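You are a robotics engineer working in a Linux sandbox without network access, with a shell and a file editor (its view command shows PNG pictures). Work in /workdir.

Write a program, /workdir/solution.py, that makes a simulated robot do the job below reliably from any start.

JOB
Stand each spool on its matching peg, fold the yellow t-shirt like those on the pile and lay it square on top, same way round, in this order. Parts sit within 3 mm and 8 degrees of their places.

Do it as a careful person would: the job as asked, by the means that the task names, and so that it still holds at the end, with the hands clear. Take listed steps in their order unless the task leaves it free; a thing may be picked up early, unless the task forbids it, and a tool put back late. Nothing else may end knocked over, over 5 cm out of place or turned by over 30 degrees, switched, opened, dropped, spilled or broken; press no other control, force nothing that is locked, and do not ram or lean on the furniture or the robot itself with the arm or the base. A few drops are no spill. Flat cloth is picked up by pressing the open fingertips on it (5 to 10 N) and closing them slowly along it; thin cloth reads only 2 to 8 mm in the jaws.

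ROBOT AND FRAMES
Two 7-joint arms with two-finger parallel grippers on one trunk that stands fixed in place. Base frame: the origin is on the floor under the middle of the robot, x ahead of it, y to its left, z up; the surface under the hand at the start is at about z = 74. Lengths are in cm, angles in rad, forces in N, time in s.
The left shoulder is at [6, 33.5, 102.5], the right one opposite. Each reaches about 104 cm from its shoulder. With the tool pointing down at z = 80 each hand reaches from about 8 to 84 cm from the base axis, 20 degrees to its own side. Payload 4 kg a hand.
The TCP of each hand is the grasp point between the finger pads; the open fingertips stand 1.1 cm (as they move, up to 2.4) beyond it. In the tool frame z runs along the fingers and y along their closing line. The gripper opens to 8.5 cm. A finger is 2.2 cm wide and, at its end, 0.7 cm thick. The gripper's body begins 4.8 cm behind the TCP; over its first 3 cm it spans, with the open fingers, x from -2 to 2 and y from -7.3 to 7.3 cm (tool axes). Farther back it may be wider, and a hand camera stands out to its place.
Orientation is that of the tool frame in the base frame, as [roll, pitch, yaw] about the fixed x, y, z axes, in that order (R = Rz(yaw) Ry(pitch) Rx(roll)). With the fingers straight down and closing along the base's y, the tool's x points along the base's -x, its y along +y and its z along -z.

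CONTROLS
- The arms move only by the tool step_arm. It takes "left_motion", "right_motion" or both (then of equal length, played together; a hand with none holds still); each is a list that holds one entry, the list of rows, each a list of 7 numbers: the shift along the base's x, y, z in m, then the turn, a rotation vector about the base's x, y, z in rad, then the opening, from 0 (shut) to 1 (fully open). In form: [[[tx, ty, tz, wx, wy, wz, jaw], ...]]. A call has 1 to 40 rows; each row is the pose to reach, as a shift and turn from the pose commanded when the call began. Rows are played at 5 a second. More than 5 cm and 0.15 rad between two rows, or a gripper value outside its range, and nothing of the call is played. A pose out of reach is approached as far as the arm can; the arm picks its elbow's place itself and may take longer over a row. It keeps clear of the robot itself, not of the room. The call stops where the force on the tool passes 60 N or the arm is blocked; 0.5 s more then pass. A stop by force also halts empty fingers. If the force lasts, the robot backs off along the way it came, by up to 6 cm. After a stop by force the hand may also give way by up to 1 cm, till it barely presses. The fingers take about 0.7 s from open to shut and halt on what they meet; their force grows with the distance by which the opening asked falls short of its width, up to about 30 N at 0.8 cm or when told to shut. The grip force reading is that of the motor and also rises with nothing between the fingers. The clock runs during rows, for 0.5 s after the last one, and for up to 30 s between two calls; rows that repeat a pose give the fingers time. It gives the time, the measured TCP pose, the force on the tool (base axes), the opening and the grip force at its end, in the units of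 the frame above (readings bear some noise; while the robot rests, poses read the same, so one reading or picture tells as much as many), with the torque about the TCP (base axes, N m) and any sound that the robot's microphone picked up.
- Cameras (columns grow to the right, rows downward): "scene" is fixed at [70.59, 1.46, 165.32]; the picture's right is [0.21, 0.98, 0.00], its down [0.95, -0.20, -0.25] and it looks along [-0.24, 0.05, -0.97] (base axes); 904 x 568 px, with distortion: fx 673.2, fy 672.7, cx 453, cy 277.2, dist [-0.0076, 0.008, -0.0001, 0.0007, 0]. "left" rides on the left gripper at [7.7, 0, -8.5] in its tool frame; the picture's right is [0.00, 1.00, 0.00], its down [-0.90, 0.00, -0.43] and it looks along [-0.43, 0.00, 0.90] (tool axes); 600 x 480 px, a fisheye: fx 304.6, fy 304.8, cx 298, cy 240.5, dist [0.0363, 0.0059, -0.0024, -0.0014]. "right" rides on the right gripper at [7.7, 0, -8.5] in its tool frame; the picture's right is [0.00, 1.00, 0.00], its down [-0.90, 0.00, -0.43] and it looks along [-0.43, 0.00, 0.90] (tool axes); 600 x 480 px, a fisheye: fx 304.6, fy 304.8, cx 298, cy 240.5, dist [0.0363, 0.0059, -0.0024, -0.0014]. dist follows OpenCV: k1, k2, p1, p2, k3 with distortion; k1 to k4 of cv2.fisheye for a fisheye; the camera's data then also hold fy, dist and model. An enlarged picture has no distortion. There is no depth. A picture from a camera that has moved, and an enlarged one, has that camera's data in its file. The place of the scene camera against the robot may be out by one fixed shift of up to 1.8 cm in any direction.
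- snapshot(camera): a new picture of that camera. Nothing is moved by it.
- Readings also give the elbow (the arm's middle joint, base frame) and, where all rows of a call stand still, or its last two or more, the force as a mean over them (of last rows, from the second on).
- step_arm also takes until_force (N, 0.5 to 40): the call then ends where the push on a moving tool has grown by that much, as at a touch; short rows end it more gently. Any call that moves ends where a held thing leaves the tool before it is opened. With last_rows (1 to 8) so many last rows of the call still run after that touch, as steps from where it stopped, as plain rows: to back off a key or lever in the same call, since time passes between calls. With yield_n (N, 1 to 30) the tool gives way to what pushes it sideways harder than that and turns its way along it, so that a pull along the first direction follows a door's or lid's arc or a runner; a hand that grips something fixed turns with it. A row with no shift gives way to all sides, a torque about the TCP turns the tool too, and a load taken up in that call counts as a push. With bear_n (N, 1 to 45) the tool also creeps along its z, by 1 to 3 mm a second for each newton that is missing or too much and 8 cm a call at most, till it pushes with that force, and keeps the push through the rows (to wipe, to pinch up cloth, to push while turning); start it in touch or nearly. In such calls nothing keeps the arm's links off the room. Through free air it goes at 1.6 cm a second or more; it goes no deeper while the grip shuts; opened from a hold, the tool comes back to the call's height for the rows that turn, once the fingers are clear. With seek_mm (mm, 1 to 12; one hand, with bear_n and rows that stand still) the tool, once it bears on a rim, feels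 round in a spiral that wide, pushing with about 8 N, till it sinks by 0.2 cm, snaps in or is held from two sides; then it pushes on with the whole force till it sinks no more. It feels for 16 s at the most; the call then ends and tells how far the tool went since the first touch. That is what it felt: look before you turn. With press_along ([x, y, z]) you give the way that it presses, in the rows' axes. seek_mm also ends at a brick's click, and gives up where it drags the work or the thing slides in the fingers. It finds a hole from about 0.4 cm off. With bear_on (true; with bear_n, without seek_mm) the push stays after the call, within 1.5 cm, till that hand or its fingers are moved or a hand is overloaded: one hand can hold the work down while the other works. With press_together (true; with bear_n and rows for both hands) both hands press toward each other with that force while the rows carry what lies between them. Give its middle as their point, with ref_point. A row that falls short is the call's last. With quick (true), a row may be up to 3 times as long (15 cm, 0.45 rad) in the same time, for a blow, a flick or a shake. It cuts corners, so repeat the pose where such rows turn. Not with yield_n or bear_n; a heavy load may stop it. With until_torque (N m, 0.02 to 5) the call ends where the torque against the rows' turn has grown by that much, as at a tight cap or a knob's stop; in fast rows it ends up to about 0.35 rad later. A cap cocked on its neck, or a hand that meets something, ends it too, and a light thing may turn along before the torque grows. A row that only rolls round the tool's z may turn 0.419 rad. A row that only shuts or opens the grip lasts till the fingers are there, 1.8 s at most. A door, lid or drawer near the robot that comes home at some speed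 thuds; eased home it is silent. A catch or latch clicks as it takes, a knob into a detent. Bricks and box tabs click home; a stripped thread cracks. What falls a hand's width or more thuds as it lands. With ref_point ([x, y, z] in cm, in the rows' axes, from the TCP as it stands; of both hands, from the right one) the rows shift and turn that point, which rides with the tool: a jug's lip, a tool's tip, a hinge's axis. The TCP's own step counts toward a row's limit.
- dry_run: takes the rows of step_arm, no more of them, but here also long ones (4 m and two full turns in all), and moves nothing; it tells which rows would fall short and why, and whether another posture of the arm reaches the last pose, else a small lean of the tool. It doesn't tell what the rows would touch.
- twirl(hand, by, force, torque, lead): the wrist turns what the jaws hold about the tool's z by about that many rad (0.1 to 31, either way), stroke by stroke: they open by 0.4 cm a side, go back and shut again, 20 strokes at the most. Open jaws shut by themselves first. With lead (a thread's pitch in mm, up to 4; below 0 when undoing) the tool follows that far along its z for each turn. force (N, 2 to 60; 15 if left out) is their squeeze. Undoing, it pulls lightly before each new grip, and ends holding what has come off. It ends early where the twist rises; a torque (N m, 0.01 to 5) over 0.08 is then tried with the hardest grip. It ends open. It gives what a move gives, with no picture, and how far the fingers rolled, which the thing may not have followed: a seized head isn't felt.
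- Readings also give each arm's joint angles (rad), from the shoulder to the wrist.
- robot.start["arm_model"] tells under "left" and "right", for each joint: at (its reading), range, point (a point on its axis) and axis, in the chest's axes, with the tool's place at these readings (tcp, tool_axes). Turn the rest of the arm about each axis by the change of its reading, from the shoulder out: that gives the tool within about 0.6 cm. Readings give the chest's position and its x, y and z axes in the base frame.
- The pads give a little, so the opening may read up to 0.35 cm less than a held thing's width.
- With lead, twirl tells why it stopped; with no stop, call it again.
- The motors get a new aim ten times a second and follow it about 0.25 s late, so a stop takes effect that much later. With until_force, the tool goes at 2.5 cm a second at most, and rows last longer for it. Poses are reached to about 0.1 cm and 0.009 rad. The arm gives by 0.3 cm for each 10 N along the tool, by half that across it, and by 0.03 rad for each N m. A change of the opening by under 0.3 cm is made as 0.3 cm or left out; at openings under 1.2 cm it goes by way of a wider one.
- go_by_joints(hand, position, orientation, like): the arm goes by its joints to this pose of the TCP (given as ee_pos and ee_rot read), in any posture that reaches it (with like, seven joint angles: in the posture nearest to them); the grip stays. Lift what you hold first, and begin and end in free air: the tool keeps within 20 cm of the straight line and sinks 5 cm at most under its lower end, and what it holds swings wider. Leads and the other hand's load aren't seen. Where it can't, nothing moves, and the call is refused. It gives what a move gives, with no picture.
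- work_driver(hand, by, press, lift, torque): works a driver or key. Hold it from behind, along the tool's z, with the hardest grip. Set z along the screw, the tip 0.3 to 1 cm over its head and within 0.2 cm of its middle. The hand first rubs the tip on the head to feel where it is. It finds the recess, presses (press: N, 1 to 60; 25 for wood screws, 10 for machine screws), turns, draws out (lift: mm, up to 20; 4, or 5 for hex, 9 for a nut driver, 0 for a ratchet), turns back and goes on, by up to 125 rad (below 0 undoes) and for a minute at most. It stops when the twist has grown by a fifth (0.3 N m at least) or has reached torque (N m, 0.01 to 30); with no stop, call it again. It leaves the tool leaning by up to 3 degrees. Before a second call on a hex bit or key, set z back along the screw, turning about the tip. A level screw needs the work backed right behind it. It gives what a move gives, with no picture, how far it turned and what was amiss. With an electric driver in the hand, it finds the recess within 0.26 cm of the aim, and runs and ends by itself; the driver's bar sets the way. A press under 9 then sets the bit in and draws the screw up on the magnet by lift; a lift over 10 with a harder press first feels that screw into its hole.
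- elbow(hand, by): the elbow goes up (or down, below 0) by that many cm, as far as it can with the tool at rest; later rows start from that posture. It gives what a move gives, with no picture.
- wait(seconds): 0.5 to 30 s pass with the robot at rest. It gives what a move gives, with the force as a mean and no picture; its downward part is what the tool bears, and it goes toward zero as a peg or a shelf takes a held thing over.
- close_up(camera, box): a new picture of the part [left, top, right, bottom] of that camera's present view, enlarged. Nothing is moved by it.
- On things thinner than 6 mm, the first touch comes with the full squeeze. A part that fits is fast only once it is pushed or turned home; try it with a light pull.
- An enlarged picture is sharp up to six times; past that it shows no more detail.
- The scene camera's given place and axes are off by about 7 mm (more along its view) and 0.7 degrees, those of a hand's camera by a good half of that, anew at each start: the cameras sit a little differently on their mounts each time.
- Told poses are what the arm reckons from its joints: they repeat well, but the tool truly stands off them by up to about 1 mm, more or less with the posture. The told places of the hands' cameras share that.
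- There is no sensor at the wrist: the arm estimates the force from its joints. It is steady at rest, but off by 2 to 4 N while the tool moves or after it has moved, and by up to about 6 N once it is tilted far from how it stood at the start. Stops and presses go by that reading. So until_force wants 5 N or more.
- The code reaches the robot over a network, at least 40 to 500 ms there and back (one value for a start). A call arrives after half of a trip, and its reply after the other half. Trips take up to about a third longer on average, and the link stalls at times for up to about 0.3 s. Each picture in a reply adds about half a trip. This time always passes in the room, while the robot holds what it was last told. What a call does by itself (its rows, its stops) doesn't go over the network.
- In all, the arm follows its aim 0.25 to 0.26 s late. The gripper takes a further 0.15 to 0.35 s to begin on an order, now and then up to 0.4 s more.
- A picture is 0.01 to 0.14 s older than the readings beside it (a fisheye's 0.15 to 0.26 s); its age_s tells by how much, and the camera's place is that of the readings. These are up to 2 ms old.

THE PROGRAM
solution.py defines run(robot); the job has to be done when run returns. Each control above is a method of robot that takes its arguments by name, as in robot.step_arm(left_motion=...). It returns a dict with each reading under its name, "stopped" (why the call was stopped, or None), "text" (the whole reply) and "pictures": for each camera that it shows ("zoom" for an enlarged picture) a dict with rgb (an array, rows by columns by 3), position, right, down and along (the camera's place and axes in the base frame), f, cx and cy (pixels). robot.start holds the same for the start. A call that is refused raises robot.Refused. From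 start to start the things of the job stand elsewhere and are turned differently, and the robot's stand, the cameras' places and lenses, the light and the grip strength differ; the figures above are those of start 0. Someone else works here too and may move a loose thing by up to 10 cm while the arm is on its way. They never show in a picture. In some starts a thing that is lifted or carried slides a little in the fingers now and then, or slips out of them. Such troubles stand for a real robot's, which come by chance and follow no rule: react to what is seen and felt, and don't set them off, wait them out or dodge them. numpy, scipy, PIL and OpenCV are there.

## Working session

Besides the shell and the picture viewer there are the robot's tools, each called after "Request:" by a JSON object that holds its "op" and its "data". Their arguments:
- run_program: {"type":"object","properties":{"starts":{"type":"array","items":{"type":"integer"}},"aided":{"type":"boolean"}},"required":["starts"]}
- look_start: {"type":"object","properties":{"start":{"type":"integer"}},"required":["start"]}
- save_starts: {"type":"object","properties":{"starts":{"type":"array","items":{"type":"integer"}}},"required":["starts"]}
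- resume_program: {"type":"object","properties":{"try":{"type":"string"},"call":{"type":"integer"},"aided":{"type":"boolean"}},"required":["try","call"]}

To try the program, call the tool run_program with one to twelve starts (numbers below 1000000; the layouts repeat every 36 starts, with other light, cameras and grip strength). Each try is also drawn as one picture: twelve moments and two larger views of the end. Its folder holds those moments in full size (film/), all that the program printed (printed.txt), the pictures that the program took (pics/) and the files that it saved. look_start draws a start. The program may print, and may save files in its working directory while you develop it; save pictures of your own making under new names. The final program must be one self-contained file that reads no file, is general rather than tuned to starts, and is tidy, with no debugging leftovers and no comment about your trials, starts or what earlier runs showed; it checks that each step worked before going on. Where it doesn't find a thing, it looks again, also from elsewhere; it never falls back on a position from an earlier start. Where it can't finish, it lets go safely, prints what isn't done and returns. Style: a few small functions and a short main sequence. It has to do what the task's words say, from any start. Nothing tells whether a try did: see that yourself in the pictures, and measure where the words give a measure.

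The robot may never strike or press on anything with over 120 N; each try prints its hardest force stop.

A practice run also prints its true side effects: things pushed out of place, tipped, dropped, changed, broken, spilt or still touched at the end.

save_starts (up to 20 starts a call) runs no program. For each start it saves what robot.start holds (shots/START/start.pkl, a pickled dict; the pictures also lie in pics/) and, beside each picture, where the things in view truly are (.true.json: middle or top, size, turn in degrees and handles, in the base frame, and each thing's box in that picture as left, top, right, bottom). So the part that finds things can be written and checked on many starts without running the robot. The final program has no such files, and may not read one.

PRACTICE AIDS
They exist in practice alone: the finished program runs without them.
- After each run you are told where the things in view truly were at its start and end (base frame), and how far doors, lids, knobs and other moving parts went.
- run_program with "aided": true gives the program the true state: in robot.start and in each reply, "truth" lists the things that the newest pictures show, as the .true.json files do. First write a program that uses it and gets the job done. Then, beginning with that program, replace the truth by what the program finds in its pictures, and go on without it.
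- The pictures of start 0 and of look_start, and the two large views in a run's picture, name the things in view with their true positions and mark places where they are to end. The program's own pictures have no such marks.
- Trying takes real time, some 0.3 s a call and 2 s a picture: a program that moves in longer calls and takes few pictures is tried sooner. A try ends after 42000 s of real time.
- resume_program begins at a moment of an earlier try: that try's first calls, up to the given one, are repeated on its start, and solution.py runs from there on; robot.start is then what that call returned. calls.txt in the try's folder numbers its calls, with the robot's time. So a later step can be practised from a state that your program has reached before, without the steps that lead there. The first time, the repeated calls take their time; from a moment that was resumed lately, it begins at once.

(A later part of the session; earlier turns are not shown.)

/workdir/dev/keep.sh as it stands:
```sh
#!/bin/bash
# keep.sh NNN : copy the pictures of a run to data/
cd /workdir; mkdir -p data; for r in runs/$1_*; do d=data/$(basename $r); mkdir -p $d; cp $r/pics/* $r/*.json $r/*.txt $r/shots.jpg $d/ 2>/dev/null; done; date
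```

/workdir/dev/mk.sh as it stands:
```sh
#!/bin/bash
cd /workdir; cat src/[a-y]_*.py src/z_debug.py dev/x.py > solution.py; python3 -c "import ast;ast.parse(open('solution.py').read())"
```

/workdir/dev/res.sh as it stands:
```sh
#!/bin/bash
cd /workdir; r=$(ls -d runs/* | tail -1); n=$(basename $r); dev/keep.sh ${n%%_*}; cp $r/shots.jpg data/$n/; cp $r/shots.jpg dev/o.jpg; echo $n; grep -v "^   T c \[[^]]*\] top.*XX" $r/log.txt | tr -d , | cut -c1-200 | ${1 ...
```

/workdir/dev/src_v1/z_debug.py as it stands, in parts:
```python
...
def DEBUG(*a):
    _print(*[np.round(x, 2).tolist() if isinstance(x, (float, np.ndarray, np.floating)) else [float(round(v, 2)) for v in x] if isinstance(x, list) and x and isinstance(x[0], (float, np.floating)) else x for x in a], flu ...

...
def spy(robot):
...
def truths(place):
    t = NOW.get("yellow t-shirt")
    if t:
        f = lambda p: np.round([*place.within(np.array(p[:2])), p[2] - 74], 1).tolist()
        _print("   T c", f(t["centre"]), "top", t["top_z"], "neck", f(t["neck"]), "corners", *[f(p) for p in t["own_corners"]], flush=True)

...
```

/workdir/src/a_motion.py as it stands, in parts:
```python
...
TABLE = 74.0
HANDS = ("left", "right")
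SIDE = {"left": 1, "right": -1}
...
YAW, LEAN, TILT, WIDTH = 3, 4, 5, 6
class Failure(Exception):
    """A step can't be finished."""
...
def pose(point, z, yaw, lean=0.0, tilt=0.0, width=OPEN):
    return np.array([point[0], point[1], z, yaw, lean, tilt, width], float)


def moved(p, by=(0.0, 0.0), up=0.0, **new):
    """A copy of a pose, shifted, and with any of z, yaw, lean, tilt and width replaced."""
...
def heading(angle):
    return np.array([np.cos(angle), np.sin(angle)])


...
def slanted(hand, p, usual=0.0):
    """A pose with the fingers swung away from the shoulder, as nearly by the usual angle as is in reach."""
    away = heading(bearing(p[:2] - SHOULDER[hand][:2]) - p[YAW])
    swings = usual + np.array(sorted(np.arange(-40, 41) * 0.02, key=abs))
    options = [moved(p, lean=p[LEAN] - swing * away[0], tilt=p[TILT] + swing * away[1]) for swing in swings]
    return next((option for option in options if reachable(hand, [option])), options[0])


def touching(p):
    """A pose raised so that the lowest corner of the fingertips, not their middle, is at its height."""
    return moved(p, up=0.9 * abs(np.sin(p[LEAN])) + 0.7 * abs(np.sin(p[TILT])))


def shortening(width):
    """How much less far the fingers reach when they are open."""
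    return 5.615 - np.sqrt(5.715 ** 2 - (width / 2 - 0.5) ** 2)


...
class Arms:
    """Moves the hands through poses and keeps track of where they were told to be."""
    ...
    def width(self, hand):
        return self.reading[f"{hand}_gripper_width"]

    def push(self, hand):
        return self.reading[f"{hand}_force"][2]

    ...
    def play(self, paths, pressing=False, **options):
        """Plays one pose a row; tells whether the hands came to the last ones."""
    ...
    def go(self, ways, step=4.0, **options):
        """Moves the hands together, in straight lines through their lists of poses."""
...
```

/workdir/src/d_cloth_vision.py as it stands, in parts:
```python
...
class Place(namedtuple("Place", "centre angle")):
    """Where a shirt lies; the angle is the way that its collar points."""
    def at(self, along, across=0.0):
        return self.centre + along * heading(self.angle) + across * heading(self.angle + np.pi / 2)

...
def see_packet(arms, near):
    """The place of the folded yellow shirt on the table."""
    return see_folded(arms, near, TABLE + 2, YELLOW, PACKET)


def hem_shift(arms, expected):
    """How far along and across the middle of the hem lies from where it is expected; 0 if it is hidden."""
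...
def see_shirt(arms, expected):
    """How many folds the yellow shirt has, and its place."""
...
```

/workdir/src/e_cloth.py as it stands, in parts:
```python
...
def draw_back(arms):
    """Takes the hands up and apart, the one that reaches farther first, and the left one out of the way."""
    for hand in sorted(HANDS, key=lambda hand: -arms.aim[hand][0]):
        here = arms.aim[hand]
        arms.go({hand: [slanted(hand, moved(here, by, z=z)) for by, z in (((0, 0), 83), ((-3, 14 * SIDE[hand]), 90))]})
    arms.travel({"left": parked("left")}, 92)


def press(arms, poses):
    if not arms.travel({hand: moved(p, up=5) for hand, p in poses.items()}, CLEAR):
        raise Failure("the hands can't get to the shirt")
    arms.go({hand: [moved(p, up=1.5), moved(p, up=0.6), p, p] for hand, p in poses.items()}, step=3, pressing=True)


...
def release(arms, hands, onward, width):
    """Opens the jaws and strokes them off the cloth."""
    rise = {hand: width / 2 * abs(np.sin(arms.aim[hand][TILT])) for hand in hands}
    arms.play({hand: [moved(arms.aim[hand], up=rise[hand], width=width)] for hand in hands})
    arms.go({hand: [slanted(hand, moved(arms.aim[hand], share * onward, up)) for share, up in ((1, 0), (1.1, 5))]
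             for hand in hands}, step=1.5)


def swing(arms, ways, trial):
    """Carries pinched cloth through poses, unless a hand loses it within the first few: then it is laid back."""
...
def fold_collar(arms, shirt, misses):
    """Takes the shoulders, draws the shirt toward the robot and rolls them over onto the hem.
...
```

```bash
cd /workdir && cat src/d_cloth_vision.py && cat dev/x_fold.py dev/t20.py dev/strip.py && dev/py dev/t20.py 054 | head -40; dev/py dev/t20.py 052 | head -40
```

```text
# ---------------------------------------------------------------- finding the shirts

YELLOW = (28, 60), (0.48, 1.0)
GREEN = (70, 160), (0.16, 0.8)
PILE_TOP = TABLE + 4.1
FOLD = 9.3              # from the shirt's middle line to a side fold
FOLDED_LENGTH = 19.6

# Half of the open shirt's edge: along it from its middle toward the collar, and across.
HALF_SHIRT = np.array([(-20, 0), (-20, 15), (3.5, 15), (2.3, 18.5), (10.6, 23.3), (17.3, 9), (19.7, 5), (18.5, 0)])


class Place(namedtuple("Place", "centre angle")):
    """Where a shirt lies; the angle is the way that its collar points."""

    def at(self, along, across=0.0):
        return self.centre + along * heading(self.angle) + across * heading(self.angle + np.pi / 2)

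    def within(self, spots):
        return (spots - self.centre) @ heading(self.angle + np.array([0, np.pi / 2]))


def off_by(place, goal):
    """How far the corners of a shirt are from where they belong."""
    return np.linalg.norm(place.centre - goal.centre) + 10 * abs(nearest(place.angle - goal.angle, 0))


def shirt_edge(left=np.inf, right=np.inf):
    """The shirt's edge with its sides folded in so far from its middle line."""
    return np.vstack([np.minimum(HALF_SHIRT, (np.inf, left)), np.minimum(HALF_SHIRT, (np.inf, right))[-2:0:-1] * (1, -1)])


def box_edge(length, width):
    return np.array([(-1, -1), (-1, 1), (1, 1), (1, -1)]) * (length / 2, width / 2)


PACKET = box_edge(FOLDED_LENGTH - 0.6, 17.3)


def find_outline(view, near, z, colour):
    """The spots round the largest patch of a colour near a place, or None."""
    spots = grid(near, 50, 5)
    mask = cv2.morphologyEx(tinted(view.colours(spots, z), *colour).astype(np.uint8), cv2.MORPH_OPEN, np.ones((3, 3)))
    count, labels = cv2.connectedComponents(mask)
    areas = np.bincount(labels[np.linalg.norm(spots - near, axis=-1) < 24], minlength=count + 1)[1:] / 25
    if areas.max() < 130:
        return None
    patch = cv2.morphologyEx(np.uint8(labels == areas.argmax() + 1), cv2.MORPH_CLOSE, np.ones((7, 7)))
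    contours, _ = cv2.findContours(patch, cv2.RETR_EXTERNAL, cv2.CHAIN_APPROX_NONE)
    columns, rows = max(contours, key=len)[::2, 0].T
    return spots[rows, columns]


def middle_of(corners):
    moments = cv2.moments(np.float32(corners))
    return np.array([moments["m10"], moments["m01"]]) / moments["m00"]


def fit_edge(outline, edge, angles):
    """The place at which an edge best covers an outline, and how far they still differ."""
    def errors(fit):
        return off_edge(Place(fit[:2], fit[2]).within(outline), edge)

    starts = [[*Place(middle_of(outline), angle).at(*-middle_of(edge)), angle] for angle in angles]
    best = min((least_squares(errors, start, loss="soft_l1", f_scale=0.5, x_scale=[1, 1, 0.05]) for start in starts),
               key=lambda fit: fit.cost)
    return Place(best.x[:2], best.x[2]), np.percentile(errors(best.x), 99)


def sight_cloth(arms, near, z, colour, height):
    """A view of a shirt and its outline; looks again from elsewhere while it doesn't show."""
    for shift in ((-12, 0), (-18, 14), (-14, -16), (0, 0)):
        view = arms.look("right", slanted("right", pose(near + shift, height, -np.pi), 0.3))
        outline = find_outline(view, near + shift + (12, 0), z, colour)
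        if outline is not None:
            return view, outline
    raise Failure("a shirt can't be found")


def see_folded(arms, near, z, colour, edge, showing=0.5):
    """The place of a folded shirt. It has to be square and show so much of its print, which lies opposite the collar."""
    for _ in range(3):
        view, outline = sight_cloth(arms, near, z, colour, z + 22)
        middle = middle_of(outline)
        spots = grid(middle, 8, 5)
        white = ring_mean(view.colours(spots, z)[..., 2], 0, 1.8, 5) * (np.linalg.norm(spots - middle, axis=-1) < 6)
        sun = peaks(white, spots, 0, 20)[0]
        hidden = tinted(view.colours(circles(sun, [0.5, 1, 1.5], np.arange(16) * np.pi / 8), z), *colour).mean()
        place, misfit = fit_edge(outline, edge, [bearing(middle - sun)])
        DEBUG("folded", place.centre, np.degrees(place.angle), "misfit", misfit, "print", place.within(sun), hidden, "extent", place.within(outline).min(0), place.within(outline).max(0)); truths(place)
        if misfit < 3 and hidden < 1 - showing and np.linalg.norm(place.centre - near) < 6:
            return place
        near = place.centre
    raise Failure("a shirt doesn't lie neatly folded")


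def see_pile(arms, near):
    return see_folded(arms, near, PILE_TOP - 0.8, GREEN, box_edge(18.5, 17))


def see_packet(arms, near):
    """The place of the folded yellow shirt on the table."""
    return see_folded(arms, near, TABLE + 2, YELLOW, PACKET)


def hem_shift(arms, expected):
    """How far along and across the middle of the hem lies from where it is expected; 0 if it is hidden."""
    steps = np.arange(-130, 131) / 10
    spots = expected.at(steps[:, None, None], steps[:, None])
    cloth = tinted(arms.look("right").colours(spots, TABLE + 1), *YELLOW)
    along = steps[cloth[:, np.abs(steps) < 8].mean(1) > 0.4].max(initial=-13)
    across = steps[cloth[np.abs(steps - along + 2.5) <= 1.5].any(0)]
    return (along, across.mean()) if abs(along) < 4 and 15 < len(across) / 10 < 21 else (0, 0)


def see_shirt(arms, expected):
    """How many folds the yellow shirt has, and its place."""
    _, outline = sight_cloth(arms, expected.centre, TABLE + 0.6, YELLOW, 106)
    edges = shirt_edge(), shirt_edge(FOLD), shirt_edge(FOLD, FOLD), PACKET
    fits = [fit_edge(outline, edge, [expected.angle]) for edge in edges]
    folds = int(np.argmin([misfit for _, misfit in fits]))
    DEBUG("shirt", folds, fits[folds][0].centre, np.degrees(fits[folds][0].angle), [m for _, m in fits], "extent", fits[folds][0].within(outline).min(0), fits[folds][0].within(outline).max(0)); truths(fits[folds][0])
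    if fits[folds][1] > 5:
        raise Failure("the shirt lies crumpled")
    return folds, fits[folds][0]

SHOTS = []
def shot(arms, hands=HANDS, box=(130, 200, 470, 480)):
    for h in hands:
        im = arms.robot.snapshot(camera=h)["pictures"][h]["rgb"][box[1]:box[3], box[0]:box[2], ::-1]
        SHOTS.append(cv2.resize(im, (340, 280)))
    ims = SHOTS + [SHOTS[0] * 0] * (-len(SHOTS) % 4)
    cv2.imwrite("shots.jpg", np.vstack([np.hstack(ims[i:i + 4]) for i in range(0, len(ims), 4)]))

def oblique(arms, packet, up=0):
    arms.travel({"right": slanted("right", pose(packet.centre + (0, -7), 84 + up, -4.71, -0.5))}, 90)
    shot(arms, ["right"], (130, 60, 470, 340))

def T(arms, place, note):
    arms.robot.snapshot(camera="right"); _print(note, end=""); truths(place)

def fold_collar(arms, shirt, deeper):
    top = Place(shirt.at(19.1), shirt.angle + np.pi)
    onward = heading(top.angle)
    def holds(hand, along, up, tilt=0):
        side = SIDE[hand]
        return pose(top.at(along, side * 7.1), TABLE + up, top.angle + 1.5 * np.pi * side, -0.35, tilt * side, 0)
    def ways(*stations):
        return {hand: [slanted(hand, holds(hand, *station)) for station in stations] for hand in HANDS}
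    scoop(arms, {hand: holds(hand, 3.9, -0.05 - deeper, 0.5) for hand in HANDS}, onward, 4.9, 5.5)
    for part in PARTS:
        way = swing(arms, ways(*part)); T(arms, top, str(part[-1]))
    release(arms, HANDS, 5 * way * onward, 2.5)
    draw_back(arms)
    return Place(top.at(12), top.angle) if way > 0 else shirt

_draw, _withdraw = draw_onto, withdraw
def draw_onto(arms, pile):
    T(arms, pile, "scooped"); _draw(arms, pile); T(arms, pile, "drawn")

def see_pile(arms, near): return Place(np.array([57.35, -45.03]), np.radians(-6.6))
def run(robot):
    spy(robot); arms = Arms(robot)
    arms.mount["right"] = np.array([8.94, -23.01, 21.5, 0.01, -0.08, 0.14]) / 100
    shirt = Place(np.array([66.83, -4.75]), np.radians(-180.67))
    shirt = fold_collar(arms, shirt, 0)
    packet = see_folded(arms, shirt.centre, TABLE + 2, YELLOW, PACKET)
    shot(arms, ["right"], (130, 0, 470, 280))
    oblique(arms, packet)
    if STACK:
        pile = see_pile(arms, SHIRT_AREA - (4, 36))
        try: stack_shirt(arms, packet, pile)
        except Failure as e: print(e)
        shot(arms, ["right"], (130, 0, 470, 280))
        oblique(arms, pile, 3)
STACK=True
DRAW=[(2, 1.5, 0.5), (-3, 2.5, 0.5), (-9, 3, 0.5), (-15.5, 4, 0.5)]
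import glob,re,sys,numpy as np
R=[]
for d in sorted(sum([glob.glob(f"/workdir/data/{r}_*") for r in sys.argv[1:]],[])):
    L=open(d+"/log.txt").read().split("\n")
    k=[i for i,l in enumerate(L) if re.match(r"scoop \[[\d.]+, ",l)]
    if not k: continue
    k=k[0]; n=lambda l:[float(v) for v in re.findall(r"-?\d+\.?\d*",l)]
    t=n(L[k-1]); s=n(L[k]); e=n(L[k-2]); h=[n(l) for l in L[k:k+3] if l.startswith("hem")]
    print(d[-12:],"c",t[0:2],"neck",t[4:6],"ext",e[-4:],"bite",s[:2],"push",s[2:4],"hem",h[0][:2] if h else None)
import sys,glob
from dev.sv import *
from dev.cam import topview
pat,n=sys.argv[1],[int(v) for v in sys.argv[2].split(",")]
rows=[]
for d in sorted(glob.glob("/workdir/data/"+pat)):
    F=sorted(glob.glob(d+"/*_right.png"))
    for k in n:
        p=load(F[-k]); c=p["position"]+[10,0,0]
        im=topview(p,c[0]-23,c[0]+23,c[1]-13,c[1]+13,75,s=10,grid=0)
        im=cv2.resize(im,(260,460)); cv2.putText(im,d.split("_")[-1]+" "+F[-k][-13:-10],(5,15),0,.5,(0,0,255),1); rows.append(im)
while len(rows)%6: rows.append(rows[0]*0)
cv2.imwrite("/workdir/dev/o.jpg",np.vstack([np.hstack(rows[i:i+6]) for i in range(0,len(rows),6)]))
054_start253 c [0.5, 0.2] neck [18.4, 0.1] ext [-19.88, -8.86, 19.42, 8.85] bite [0.16, 0.29] push [1.0, 4.9] hem [-0.7, -0.35]
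054_start255 c [0.6, 0.2] neck [18.5, 0.2] ext [-20.05, -8.99, 19.53, 8.95] bite [0.2, 0.33] push [1.2, 3.6] hem [-0.7, -0.5]
054_start257 c [0.6, 0.3] neck [18.5, 0.2] ext [-19.8, -8.8, 19.41, 8.65] bite [0.2, 0.33] push [2.6, 0.8] hem [-0.5, -1.0]
054_start258 c [0.6, 0.1] neck [18.5, 0.4] ext [-20.05, -9.01, 19.49, 9.16] bite [0.2, 0.2] push [2.7, 2.7] hem [-0.4, -1.2]
054_start260 c [0.5, 0.3] neck [18.3, 0.2] ext [-20.06, -8.86, 19.34, 8.89] bite [0.15, 0.23] push [3.1, 4.4] hem [-0.3, -1.4]
054_start263 c [0.7, 0.0] neck [18.5, 0.3] ext [-19.9, -8.88, 19.26, 8.82] bite [0.04, 0.23] push [1.8, 2.8] hem None
054_start266 c [0.7, 0.2] neck [18.5, 0.4] ext [-20.05, -8.86, 19.45, 8.68] bite [0.19, 0.24] push [2.1, 2.7] hem [-0.1, 0.2]
054_start269 c [0.5, 0.0] neck [18.3, 0.3] ext [-19.88, -8.72, 19.35, 8.59] bite [0.17, 0.27] push [2.3, 0.7] hem [-1.0, -1.25]
054_start272 c [0.6, 0.2] neck [18.4, 0.3] ext [-19.98, -8.82, 19.43, 8.65] bite [0.2, 0.4] push [3.0, 1.4] hem [-0.8, -1.05]
054_start275 c [0.5, 0.1] neck [18.3, 0.4] ext [-19.81, -8.68, 19.38, 8.62] bite [0.17, 0.21] push [1.3, 6.9] hem [-0.1, 0.2]
054_start279 c [0.4, 0.0] neck [18.1, 0.0] ext [-19.85, -9.0, 19.29, 9.02] bite [0.11, 0.32] push [1.4, 3.7] hem None
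054_start283 c [0.8, 0.1] neck [18.6, 0.3] ext [-20.09, -8.93, 19.71, 8.68] bite [0.21, 0.31] push [4.0, 2.8] hem [-0.4, -1.65]
052_start216 c [0.4, 0.0] neck [18.2, 0.2] ext [-19.73, -8.87, 19.32, 8.79] bite [0.2, 0.16] push [1.6, 2.8] hem [-0.4, 0.6]
052_start221 c [0.3, 0.4] neck [18.1, 0.2] ext [-19.87, -8.8, 19.34, 8.87] bite [0.12, 0.29] push [1.3, 4.0] hem [0.7, -4.95]
052_start226 c [0.5, 0.2] neck [18.4, -0.0] ext [-19.89, -8.89, 19.29, 8.95] bite [0.2, 0.32] push [1.5, 4.0] hem [-0.2, 0.15]
052_start228 c [0.6, -0.0] neck [18.4, 0.3] ext [-20.09, -8.79, 19.54, 8.67] bite [0.15, 0.28] push [2.6, 2.4] hem [-0.4, 0.05]
052_start229 c [0.7, 0.4] neck [18.5, -0.2] ext [-19.88, -8.75, 19.4, 8.7] bite [0.2, 0.2] push [2.4, 1.9] hem [-0.1, 0.15]
052_start231 c [0.8, -0.0] neck [18.5, 0.2] ext [-19.99, -8.86, 19.32, 8.9] bite [0.2, 0.29] push [1.5, 2.9] hem [-1.0, -1.15]
052_start234 c [0.6, 0.2] neck [18.4, 0.2] ext [-20.07, -8.98, 19.49, 8.83] bite [0.2, 0.24] push [2.9, 0.2] hem [-0.7, -0.55]
052_start235 c [0.6, 0.3] neck [18.4, -0.1] ext [-19.83, -8.67, 19.43, 8.67] bite [0.23, 0.2] push [0.6, 2.7] hem [0.3, -0.95]
052_start239 c [0.7, 0.1] neck [18.6, 0.3] ext [-19.96, -8.86, 19.48, 8.78] bite [0.2, 0.49] push [2.4, 3.9] hem [-0.3, -0.65]
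052_start241 c [0.6, 0.1] neck [18.5, -0.1] ext [-19.95, -8.91, 19.46, 8.78] bite [0.21, 0.21] push [2.4, 0.0] hem [-0.6, -0.35]
052_start246 c [0.4, 0.2] neck [18.2, 0.1] ext [-19.94, -8.83, 19.46, 8.73] bite [0.2, 0.2] push [2.5, 1.0] hem [-0.3, 1.1]
052_start249 c [0.6, -0.1] neck [18.4, 0.0] ext [-20.14, -9.17, 19.4, 9.13] bite [0.22, 0.3] push [4.5, 3.9] hem [-0.3, 0.3]
```

```bash
cd /workdir && cat data/054_start279/log.txt | tr -d , | cut -c1-220 | tail -40; sed -n 125,140p runs/054_start279/calls.txt 2>/dev/null | cut -c1-150; ls runs | tail -15
```

```text
seat [0.0 0.0] -0.08 3.0
pick 3 [54.23 12.89] [54.22 12.88] 2.54 0.2 2.83
hole off [0.11 0.09] peg [68.6 24.67]
seat [0.0 0.0] -0.04 2.83
pick 2 [65.46 6.25] [65.42 6.21] 2.71 0.2 2.97
hole off [-0.05 0.09] peg [64.06 24.67]
seat [0.0 0.0] -0.03 2.97
pick 1 [64.26 17.78] [64.21 17.75] 2.28 0.2 2.97
hole off [0.2 0.09] peg [59.46 24.66]
seat [0.0 0.0] -0.04 2.97
pick 0 [55.59 7.07] [55.54 7.05] 2.65 0.2 3.0
hole off [0.04 0.12] peg [54.88 24.68]
seat [0.0 0.0] 0.02 3.0
match [0.02 0.06 0.03 0.03 0.05] [79.5 79.6 79.5 79.5 79.6]
SPOOLS DONE 164.5 [25.98 -39.76 45.79 0.02 -0.31 -0.07] [10.04 -21.04 -39.78 0.33 0.33 0.33]
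shirt 0 [66.73 -15.1] 0.09 [0.69 9.25 13.79 14.57] extent [-19.75 -23.31] [19.48 23.29]
   T c [0.8 0.1 0.2] top 74.8 neck [18.8 0.1 0.2] corners [-19.8 -14.9 0.2] [-19.7 15.2 0.3] [10.9 23.2 0.3] [10.8 -22.9 0.3]
shirt 0 [66.83 -14.79] 0.03 [0.7 9.5 13.81 14.65] extent [-19.7 -23.31] [19.51 23.29]
   T c [0.7 -0.2 0.2] top 74.8 neck [18.7 -0.2 0.2] corners [-19.8 -15.2 0.2] [-19.8 14.9 0.3] [10.8 22.9 0.3] [10.8 -23.2 0.3]
pinch [0.41 0.41] [2.6 2.7] [0.41 0.5]
shirt 1 [66.7 -14.7] -0.94 [6.82 0.89 10.22 11.12] extent [-19.81 -23.14] [19.4 9.37]
   T c [0.6 -2.2 0.4] top 75.8 neck [18.6 0.4 0.2] corners [-19.8 -14.8 0.2] [-19.3 3.2 1.7] [10.5 -2.7 1.4] [11.0 -22.7 0.3]
pinch [0.41 0.41] [2.6 0.3] [0.3 0.5]
shirt 2 [66.39 -14.94] 0.94 [10.88 7.58 0.97 10.58] extent [-19.78 -9.04] [19.38 8.96]
   T c [0.7 -0.1 0.6] top 76.3 neck [18.6 -0.4 0.2] corners [-19.2 -3.4 1.8] [-19.1 3.1 1.7] [10.5 -3.4 1.2] [10.9 3.3 1.7]
steered [66.83 -5.0] -180.0 [0.7 1.5]
shirt 2 [66.74 -4.86] -180.3 [11.6 7.47 1.35 10.33] extent [-19.85 -9.0] [19.29 9.02]
   T c [0.4 0.0 0.6] top 76.2 neck [18.1 0.0 0.2] corners [-19.2 -2.8 1.8] [-19.2 3.4 2.0] [10.4 -3.5 0.8] [10.5 3.6 1.5]
scoop [0.11 0.32] [1.4 3.7] [-0.35 -0.35] [0.5 -0.5]
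shirt 2 [65.65 -4.43] -178.11 [10.7 7.37 0.74 11.0] extent [-19.97 -9.12] [19.57 9.16]
   T c [0.7 0.1 0.6] top 76.2 neck [18.5 0.1 0.2] corners [-19.2 -3.6 1.8] [-19.3 3.8 1.8] [10.6 -3.6 0.8] [10.9 3.5 1.5]
scoop [0.0 0.32] [-0.4 2.8] [-0.35 -0.35] [0.5 -0.5]
shirt 2 [65.81 -4.34] -178.4 [11.32 7.23 1.16 10.59] extent [-19.65 -9.15] [18.9 9.18]
   T c [0.5 0.0 0.6] top 76.2 neck [17.9 -0.0 0.2] corners [-19.0 -3.6 1.8] [-19.2 3.9 1.8] [10.2 -3.6 0.7] [10.5 3.6 1.5]
scoop [0.0 0.27] [0.8 4.7] [-0.35 -0.35] [0.5 -0.5]
shirt 2 [65.82 -4.38] -178.42 [11.21 6.82 1.33 10.42] extent [-19.61 -9.14] [18.95 9.17]
   T c [0.5 0.0 0.6] top 76.3 neck [17.9 -0.2 0.2] corners [-19.0 -3.7 1.8] [-19.2 3.8 1.8] [10.2 -3.7 0.7] [10.5 3.5 1.5]
scoop [0.0 0.35] [0.8 5.4] [-0.35 -0.35] [0.5 -0.5]
shirt 2 [65.84 -4.29] -178.57 [11.48 6.99 1.75 10.06] extent [-19.68 -9.13] [18.16 9.2]
   T c [0.3 0.1 0.6] top 76.2 neck [17.4 0.1 0.2] corners [-19.0 -3.6 1.8] [-19.2 3.9 1.8] [9.9 -3.5 0.7] [10.2 3.7 1.5]
125 242.0 s step_arm
126 248.1 s step_arm
127 250.9 s step_arm
128 252.9 s step_arm
129 257.8 s step_arm
130 262.0 s step_arm
131 262.1 s snapshot
132 267.3 s step_arm
133 268.9 s step_arm
134 272.0 s step_arm
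135 273.3 s step_arm
136 275.5 s step_arm
137 277.2 s step_arm
138 279.0 s step_arm
139 283.2 s step_arm
140 287.4 s step_arm
052_start246
052_start249
053_start221
054_start253
054_start255
054_start257
054_start258
054_start260
054_start263
054_start266
054_start269
054_start272
054_start275
054_start279
054_start283
```

```bash
cd /workdir && cat > dev/x_bite.py <<'EOF'

SHOTS = []
def shot(arms, hands=HANDS, box=(160, 200, 440, 400), note=""):
    for h in hands:
        im = arms.robot.snapshot(camera=h)["pictures"][h]["rgb"][box[1]:box[3], box[0]:box[2], ::-1]
        im = cv2.resize(im, (420, 300), interpolation=cv2.INTER_CUBIC)
        cv2.putText(im, "%s %s w%.2f F%.1f" % (h[0], note, arms.width(h), arms.push(h)), (5, 15), 0, .5, (0, 0, 255), 1)
        SHOTS.append(im)
    ims = SHOTS + [SHOTS[0] * 0] * (-len(SHOTS) % 4)
    cv2.imwrite("shots.jpg", np.vstack([np.hstack(ims[i:i + 4]) for i in range(0, len(ims), 4)]))

def scoop(arms, grips, inward, length, width):
    def closing(p, share):
        sin, cos, half = abs(np.sin(p[TILT])), np.cos(p[TILT]), (1 - share) * width / 2
        short = shortening(2 * half)
        by = (share - 1) * length + half * cos + short * sin
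        return touching(moved(p, by * inward, half * sin - short * cos + 0.1 * (share == 1), width=2 * half))
    press(arms, {hand: closing(p, 0) for hand, p in grips.items()})
    shot(arms, note="0")
    for shares in ([0.1, 0.2], [0.3, 0.4], [0.5, 0.6], [0.7, 0.8], [1, 1]):
        arms.play({hand: [closing(p, share) for share in shares] for hand, p in grips.items()}, pressing=True)
        shot(arms, note=str(shares[-1]))
    DEBUG("scoop", [arms.width(h) for h in grips], [arms.push(h) for h in grips])
    raise Failure("end")

def run(robot):
    spy(robot); arms = Arms(robot)
    arms.mount["right"] = np.array([10.04,-21.04,-39.78,0.33,0.33,0.33]) / 100
    shirt = Place(np.array([66.74, -4.86]), np.radians(-180.3))
    try: fold_collar(arms, shirt, 0)
    except Failure: pass
EOF
cp dev/x_bite.py dev/x.py && dev/mk.sh
```

```text
(no output)
```

Request:
{"op": "resume_program", "data": {"try": "054_start279", "call": 131, "aided": true}}

```text
start 279: the program ran to its end; ended at 278 s after 19 calls; force stops 0; side effects: child tee is still touched; picture: runs/055_start279/film.png
truly, at the start (base frame, cm): red spool middle [55.5, 6.9, 76.0], turned 129.0 degrees; white spool middle [64.2, 17.6, 76.0], turned -2.0 degrees; blue spool middle [65.3, 6.1, 76.0], turned -34.0 degrees; orange spool middle [54.1, 12.7, 76.0], turned -3.0 degrees; green spool middle [74.2, 12.1, 76.0], turned 73.0 degrees; yellow t-shirt middle [67.5, -15.0, 74.2], its own corners (two of the hem, then the upper outer ends) [[47.0, -30.0, 74.2], [47.0, 0.1, 74.3], [77.6, 8.1, 74.3], [77.6, -38.0, 74.3]], the middle of its top edge [85.5, -15.0, 74.2], 100% lying open; spool holder middle [64.0, 24.5, 76.3], turned 0.0 degrees
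truly, at the end (base frame, cm): red spool middle [54.9, 24.6, 77.6], turned 157.0 degrees; white spool middle [59.5, 24.5, 77.6], turned 47.0 degrees; blue spool middle [64.1, 24.5, 77.6], turned -9.0 degrees; orange spool middle [68.6, 24.5, 77.6], turned 36.0 degrees; green spool middle [73.3, 24.4, 77.6], turned 90.0 degrees; yellow t-shirt middle [66.5, -4.9, 74.6], its own corners (two of the hem, then the upper outer ends) [[86.0, -2.2, 75.8], [85.9, -8.4, 76.0], [56.8, -1.3, 74.8], [56.4, -8.4, 75.5]], the middle of its top edge [49.8, -4.7, 74.3], 53% lying open; spool holder middle [64.0, 24.5, 76.3], turned 0.0 degrees; folded blue t-shirt middle [59.4, -51.8, 75.0], turned -88.0 degrees; folded green t-shirt middle [58.9, -52.5, 77.0], turned -86.0 degrees
```

```bash
cd /workdir && dev/res.sh
```

```text
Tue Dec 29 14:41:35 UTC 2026
055_start279
scoop [0.0 0.32] [-1.1 3.4]
```

View /workdir/dev/o.jpg

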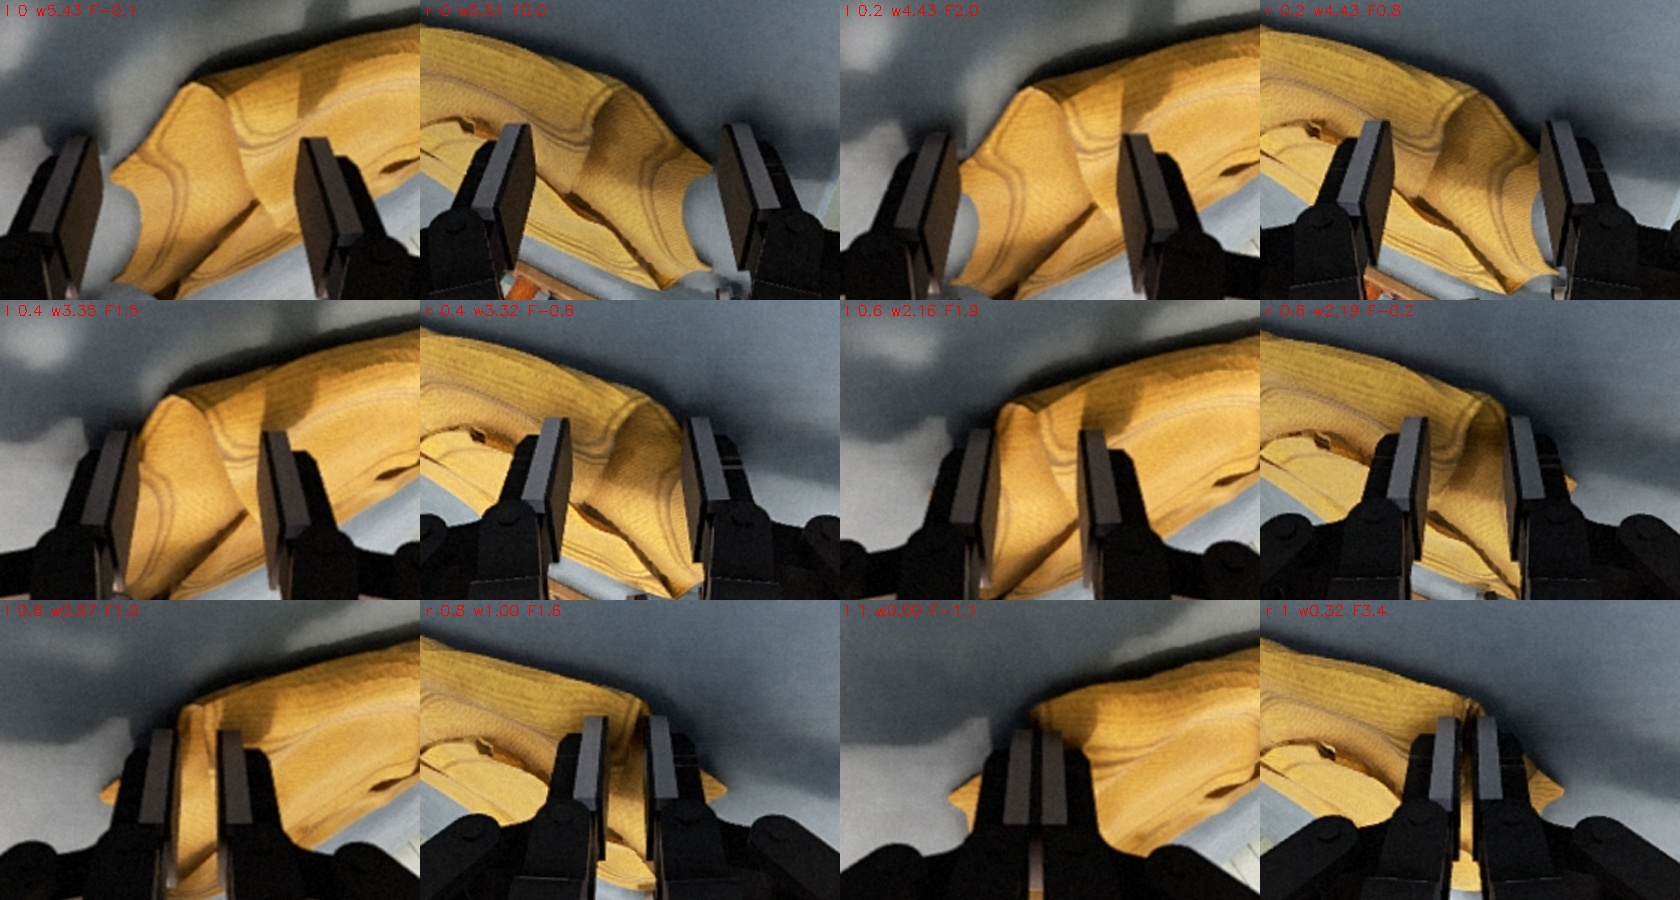

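```bash
cd /workdir && cat > dev/x_bite.py <<'EOF'

SHOTS = []
def shot(arms, hands=HANDS, box=(160, 200, 440, 400), note=""):
    for h in hands:
        im = arms.robot.snapshot(camera=h)["pictures"][h]["rgb"][box[1]:box[3], box[0]:box[2], ::-1]
        im = cv2.resize(im, (336, 240), interpolation=cv2.INTER_CUBIC)
        cv2.putText(im, "%s %s w%.2f F%.1f" % (h[0], note, arms.width(h), arms.push(h)), (5, 15), 0, .5, (0, 0, 255), 1)
        SHOTS.append(im)
    ims = SHOTS + [SHOTS[0] * 0] * (-len(SHOTS) % 4)
    cv2.imwrite("shots.jpg", np.vstack([np.hstack(ims[i:i + 4]) for i in range(0, len(ims), 4)]))

def fold_collar(arms, shirt, across=7.15, along=4, z=-0.15, tilt=0.5, lean=-0.35, length=4.9, width=5.5, full=False):
    def holds(hand, place, along, up, tilt):
        side = SIDE[hand]
        spot = place.at(along, across * side - 0.15)
        return pose(spot, TABLE + up, place.angle + 1.5 * np.pi * side, lean, tilt * side, 0)
    def ways(place, *stations):
        return {hand: [slanted(hand, holds(hand, place, *station)) for station in stations] for hand in HANDS}
    top = Place(shirt.at(19.1), shirt.angle + np.pi)
    onward = heading(top.angle)
    grips = {hand: holds(hand, top, along, z, tilt) for hand in HANDS}
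    first_half = ways(top, (2, 1.2, 0.5), (-1.5, 2.5, 0.5), (-9, 3, 0.5), (-15.5, 4, 0.5),
                      (-13, 7.5, 0.4), (-8, 10, 0.3), (0, 11, 0.1), (4, 11.2, 0))
    ok = scoop(arms, grips, onward, length, width)
    shot(arms)
    if full and ok and swing(arms, first_half, 2):
        shot(arms)
        along, across_ = hem_shift(arms, Place(top.at(20.3), top.angle))
        DEBUG("hem", along, across_, [arms.width(h) for h in HANDS]); truths(top)
        top = Place(top.at(1.6 * along), top.angle + across_ / 18)
        arms.go(ways(top, (8, 11.2, 0), (12.2, 10.8, 0), (16.2, 7, 0), (18.6, 2.6, 0)), step=3)
        release(arms, HANDS, 5 * onward, 2.5)
        shirt = Place(top.at(11.5), top.angle)
    else:
        arms.go(ways(top, (2, 1.2, 0.5), (along - 1.5, 0.6, 0.5)), step=3)
        DEBUG("  pulled", [arms.width(h) for h in HANDS])
        release(arms, HANDS, -5 * onward, 3.5)
    draw_back(arms)
    return shirt

MOMENTS = {279: ([10.04,-21.04,-39.78,0.33,0.33,0.33], (66.74, -4.86), -180.3),
           221: ([-10.07,-24.91,-95.08,0.35,-0.14,0.18], (71.8, -11.2), -180)}
def run(robot):
    spy(robot); arms = Arms(robot)
    mount, centre, angle = MOMENTS[MOMENT]
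    arms.mount["right"] = np.array(mount) / 100
    shirt = Place(np.array(centre), np.radians(angle))
    for k, variant in enumerate(VARIANTS):
        if k: folds, shirt = see_shirt(arms, shirt)
        DEBUG("VARIANT", variant)
        shirt = fold_collar(arms, shirt, **variant)
    if variant.get("full"):
        see_packet(arms, shirt.centre)
        shot(arms, ["right"], (104, 0, 496, 280))
EOF
cat > dev/bx.sh <<'EOF'
#!/bin/bash
cd /workdir; (cat dev/x_bite.py; echo "MOMENT=$1"; echo "VARIANTS=[$2]") > dev/x.py; dev/mk.sh
EOF
chmod +x dev/bx.sh; dev/bx.sh 279 "dict(tilt=0.3, length=5.3, along=4.2, full=True)"
```

```text
(no output)
```

Request:
{"op": "resume_program", "data": {"try": "054_start279", "call": 131, "aided": true}}

```text
start 279: the program ran to its end; ended at 307 s after 21 calls; force stops 0; side effects: none; picture: runs/056_start279/film.png
truly, at the start (base frame, cm): red spool middle [55.5, 6.9, 76.0], turned 129.0 degrees; white spool middle [64.2, 17.6, 76.0], turned -2.0 degrees; blue spool middle [65.3, 6.1, 76.0], turned -34.0 degrees; orange spool middle [54.1, 12.7, 76.0], turned -3.0 degrees; green spool middle [74.2, 12.1, 76.0], turned 73.0 degrees; yellow t-shirt middle [67.5, -15.0, 74.2], its own corners (two of the hem, then the upper outer ends) [[47.0, -30.0, 74.2], [47.0, 0.1, 74.3], [77.6, 8.1, 74.3], [77.6, -38.0, 74.3]], the middle of its top edge [85.5, -15.0, 74.2], 100% lying open; spool holder middle [64.0, 24.5, 76.3], turned 0.0 degrees
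truly, at the end (base frame, cm): red spool middle [54.9, 24.6, 77.6], turned 157.0 degrees; white spool middle [59.5, 24.5, 77.6], turned 47.0 degrees; blue spool middle [64.1, 24.5, 77.6], turned -9.0 degrees; orange spool middle [68.6, 24.5, 77.6], turned 36.0 degrees; green spool middle [73.3, 24.4, 77.6], turned 90.0 degrees; yellow t-shirt middle [60.2, -3.9, 75.3], its own corners (two of the hem, then the upper outer ends) [[69.2, -1.3, 75.6], [67.5, -9.9, 75.6], [63.7, -1.0, 76.3], [61.0, -2.4, 74.5]], the middle of its top edge [70.0, -5.0, 74.4], 30% lying open; spool holder middle [64.0, 24.5, 76.3], turned 0.0 degrees
```

```bash
cd /workdir && dev/res.sh
```

```text
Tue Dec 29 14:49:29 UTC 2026
056_start279
VARIANT {'tilt': 0.3 'length': 5.3 'along': 4.2 'full': True}
scoop [0.19 0.35] [3.4 2.9] [-0.35 -0.35] [0.3 -0.3]
hem -1.1 -0.4 [0.19 0.32]
   T c [5.1 -0.1 2.9] top 86.8 neck [2.3 -0.3 11.6] corners [19.1 3.4 1.8] [19.3 -4.4 1.7] [2.7 3.8 5.9] [5.6 1.0 1.1]
folded [60.57 -4.08] -8.04 misfit 1.13 print [-2.53 0.27] 0.0 extent [-9.53 -9.3] [10.05 9.42]
   T c [-0.4 0.1 1.3] top 77.4 neck [9.5 0.4 0.4] corners [8.2 4.0 1.6] [7.7 -4.8 1.6] [2.7 3.5 2.3] [0.2 1.7 0.5]
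```

View /workdir/dev/o.jpg

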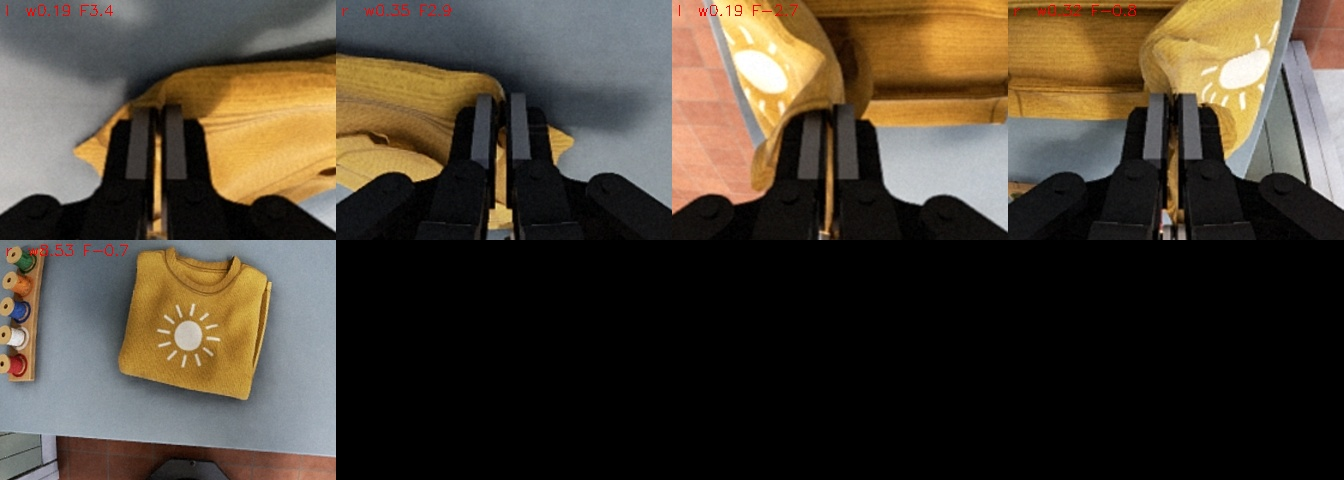

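```bash
cd /workdir && dev/bx.sh 279 "dict(tilt=0.3, length=5.6, along=4.8, width=5.8, lean=-0.15, full=True)"
```

```text
(no output)
```

Request:
{"op": "resume_program", "data": {"try": "054_start279", "call": 131, "aided": true}}

```text
start 279: the program ran to its end; ended at 294 s after 19 calls; force stops 0; side effects: none; picture: runs/057_start279/film.png
truly, at the start (base frame, cm): red spool middle [55.5, 6.9, 76.0], turned 129.0 degrees; white spool middle [64.2, 17.6, 76.0], turned -2.0 degrees; blue spool middle [65.3, 6.1, 76.0], turned -34.0 degrees; orange spool middle [54.1, 12.7, 76.0], turned -3.0 degrees; green spool middle [74.2, 12.1, 76.0], turned 73.0 degrees; yellow t-shirt middle [67.5, -15.0, 74.2], its own corners (two of the hem, then the upper outer ends) [[47.0, -30.0, 74.2], [47.0, 0.1, 74.3], [77.6, 8.1, 74.3], [77.6, -38.0, 74.3]], the middle of its top edge [85.5, -15.0, 74.2], 100% lying open; spool holder middle [64.0, 24.5, 76.3], turned 0.0 degrees
truly, at the end (base frame, cm): red spool middle [54.9, 24.6, 77.6], turned 157.0 degrees; white spool middle [59.5, 24.5, 77.6], turned 47.0 degrees; blue spool middle [64.1, 24.5, 77.6], turned -9.0 degrees; orange spool middle [68.6, 24.5, 77.6], turned 36.0 degrees; green spool middle [73.3, 24.4, 77.6], turned 90.0 degrees; yellow t-shirt middle [60.3, -3.6, 75.2], its own corners (two of the hem, then the upper outer ends) [[69.8, -1.5, 75.5], [67.6, -10.1, 75.6], [63.8, -1.2, 75.9], [63.6, -3.6, 74.5]], the middle of its top edge [69.8, -4.7, 74.7], 31% lying open; spool holder middle [64.0, 24.5, 76.3], turned 0.0 degrees
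```

```bash
cd /workdir && dev/res.sh
```

```text
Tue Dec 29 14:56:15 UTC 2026
057_start279
VARIANT {'tilt': 0.3 'length': 5.6 'along': 4.8 'width': 5.8 'lean': -0.15 'full': True}
scoop [0.19 0.41] [1.7 3.4] [-0.15 -0.15] [0.3 -0.3]
hem -1.4 -0.45 [0.16 0.35]
   T c [4.9 -0.2 3.0] top 88.2 neck [2.7 -1.0 12.3] corners [18.8 3.4 1.8] [19.0 -4.4 1.7] [2.9 3.6 6.1] [7.1 1.1 2.0]
folded [60.44 -3.6] -6.96 misfit 1.39 print [-2.99 0.19] 0.0 extent [-9.51 -9.98] [10.0 10.13]
   T c [-0.1 -0.0 1.2] top 77.3 neck [9.4 0.0 0.7] corners [9.0 3.2 1.5] [7.9 -5.6 1.6] [3.0 2.8 1.9] [3.1 0.4 0.5]
```

View /workdir/dev/o.jpg

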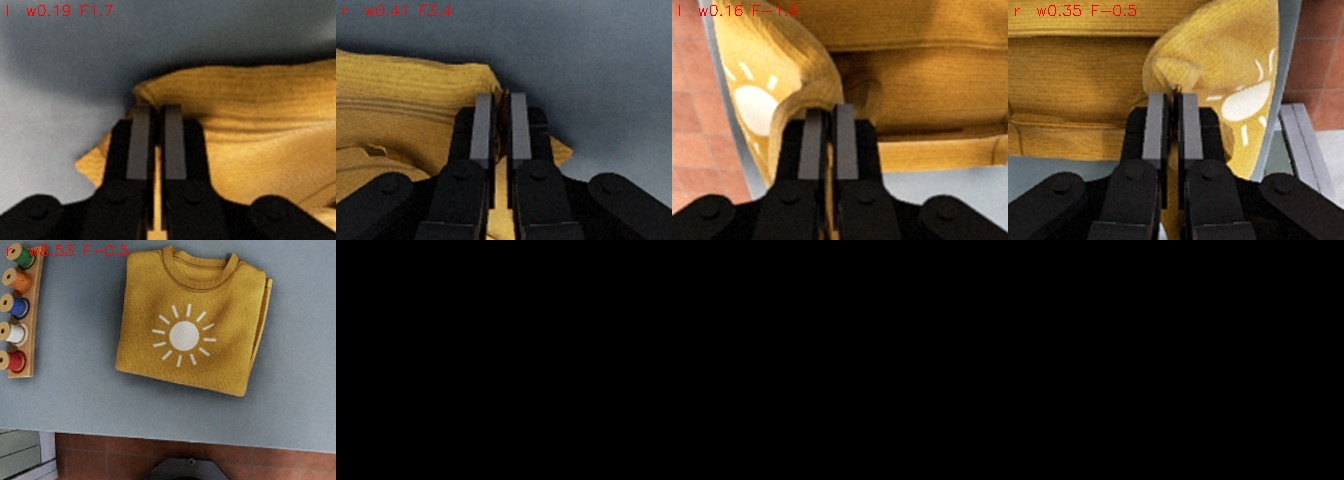

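```bash
cd /workdir && dev/bx.sh 279 "dict(tilt=0.12, length=4.8, along=4.3, width=4.8, lean=-0.25, z=-0.2, full=True)"
```

```text
(no output)
```

Request:
{"op": "resume_program", "data": {"try": "054_start279", "call": 131, "aided": true}}

```text
start 279: the program ran to its end; ended at 307 s after 21 calls; force stops 0; side effects: none; picture: runs/058_start279/film.png
truly, at the start (base frame, cm): red spool middle [55.5, 6.9, 76.0], turned 129.0 degrees; white spool middle [64.2, 17.6, 76.0], turned -2.0 degrees; blue spool middle [65.3, 6.1, 76.0], turned -34.0 degrees; orange spool middle [54.1, 12.7, 76.0], turned -3.0 degrees; green spool middle [74.2, 12.1, 76.0], turned 73.0 degrees; yellow t-shirt middle [67.5, -15.0, 74.2], its own corners (two of the hem, then the upper outer ends) [[47.0, -30.0, 74.2], [47.0, 0.1, 74.3], [77.6, 8.1, 74.3], [77.6, -38.0, 74.3]], the middle of its top edge [85.5, -15.0, 74.2], 100% lying open; spool holder middle [64.0, 24.5, 76.3], turned 0.0 degrees
truly, at the end (base frame, cm): red spool middle [54.9, 24.6, 77.6], turned 157.0 degrees; white spool middle [59.5, 24.5, 77.6], turned 47.0 degrees; blue spool middle [64.1, 24.5, 77.6], turned -9.0 degrees; orange spool middle [68.6, 24.5, 77.6], turned 36.0 degrees; green spool middle [73.3, 24.4, 77.6], turned 90.0 degrees; yellow t-shirt middle [58.0, -4.7, 75.2], its own corners (two of the hem, then the upper outer ends) [[66.3, -1.2, 75.6], [66.4, -9.1, 75.5], [60.8, -1.3, 75.9], [61.1, -8.2, 74.6]], the middle of its top edge [67.1, -4.1, 74.9], 28% lying open; spool holder middle [64.0, 24.5, 76.3], turned 0.0 degrees
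```

```bash
cd /workdir && dev/res.sh
```

```text
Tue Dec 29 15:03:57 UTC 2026
058_start279
VARIANT {'tilt': 0.12 'length': 4.8 'along': 4.3 'width': 4.8 'lean': -0.25 'z': -0.2 'full': True}
scoop [0.27 0.35] [5.3 5.8] [-0.25 -0.25] [0.12 -0.12]
hem -1.5 0.1 [0.27 0.35]
   T c [5.1 -0.0 3.2] top 86.0 neck [3.0 0.1 11.3] corners [18.7 3.8 1.8] [19.0 -3.9 1.7] [3.9 3.7 6.5] [5.5 -3.4 5.7]
folded [58.41 -4.79] 0.29 misfit 1.56 print [-3.04 0.16] 0.0 extent [-9.11 -8.77] [9.71 9.09]
   T c [-0.4 0.1 1.2] top 77.8 neck [8.7 0.6 0.9] corners [7.9 3.5 1.6] [8.0 -4.4 1.5] [2.4 3.5 1.9] [2.7 -3.4 0.6]
```

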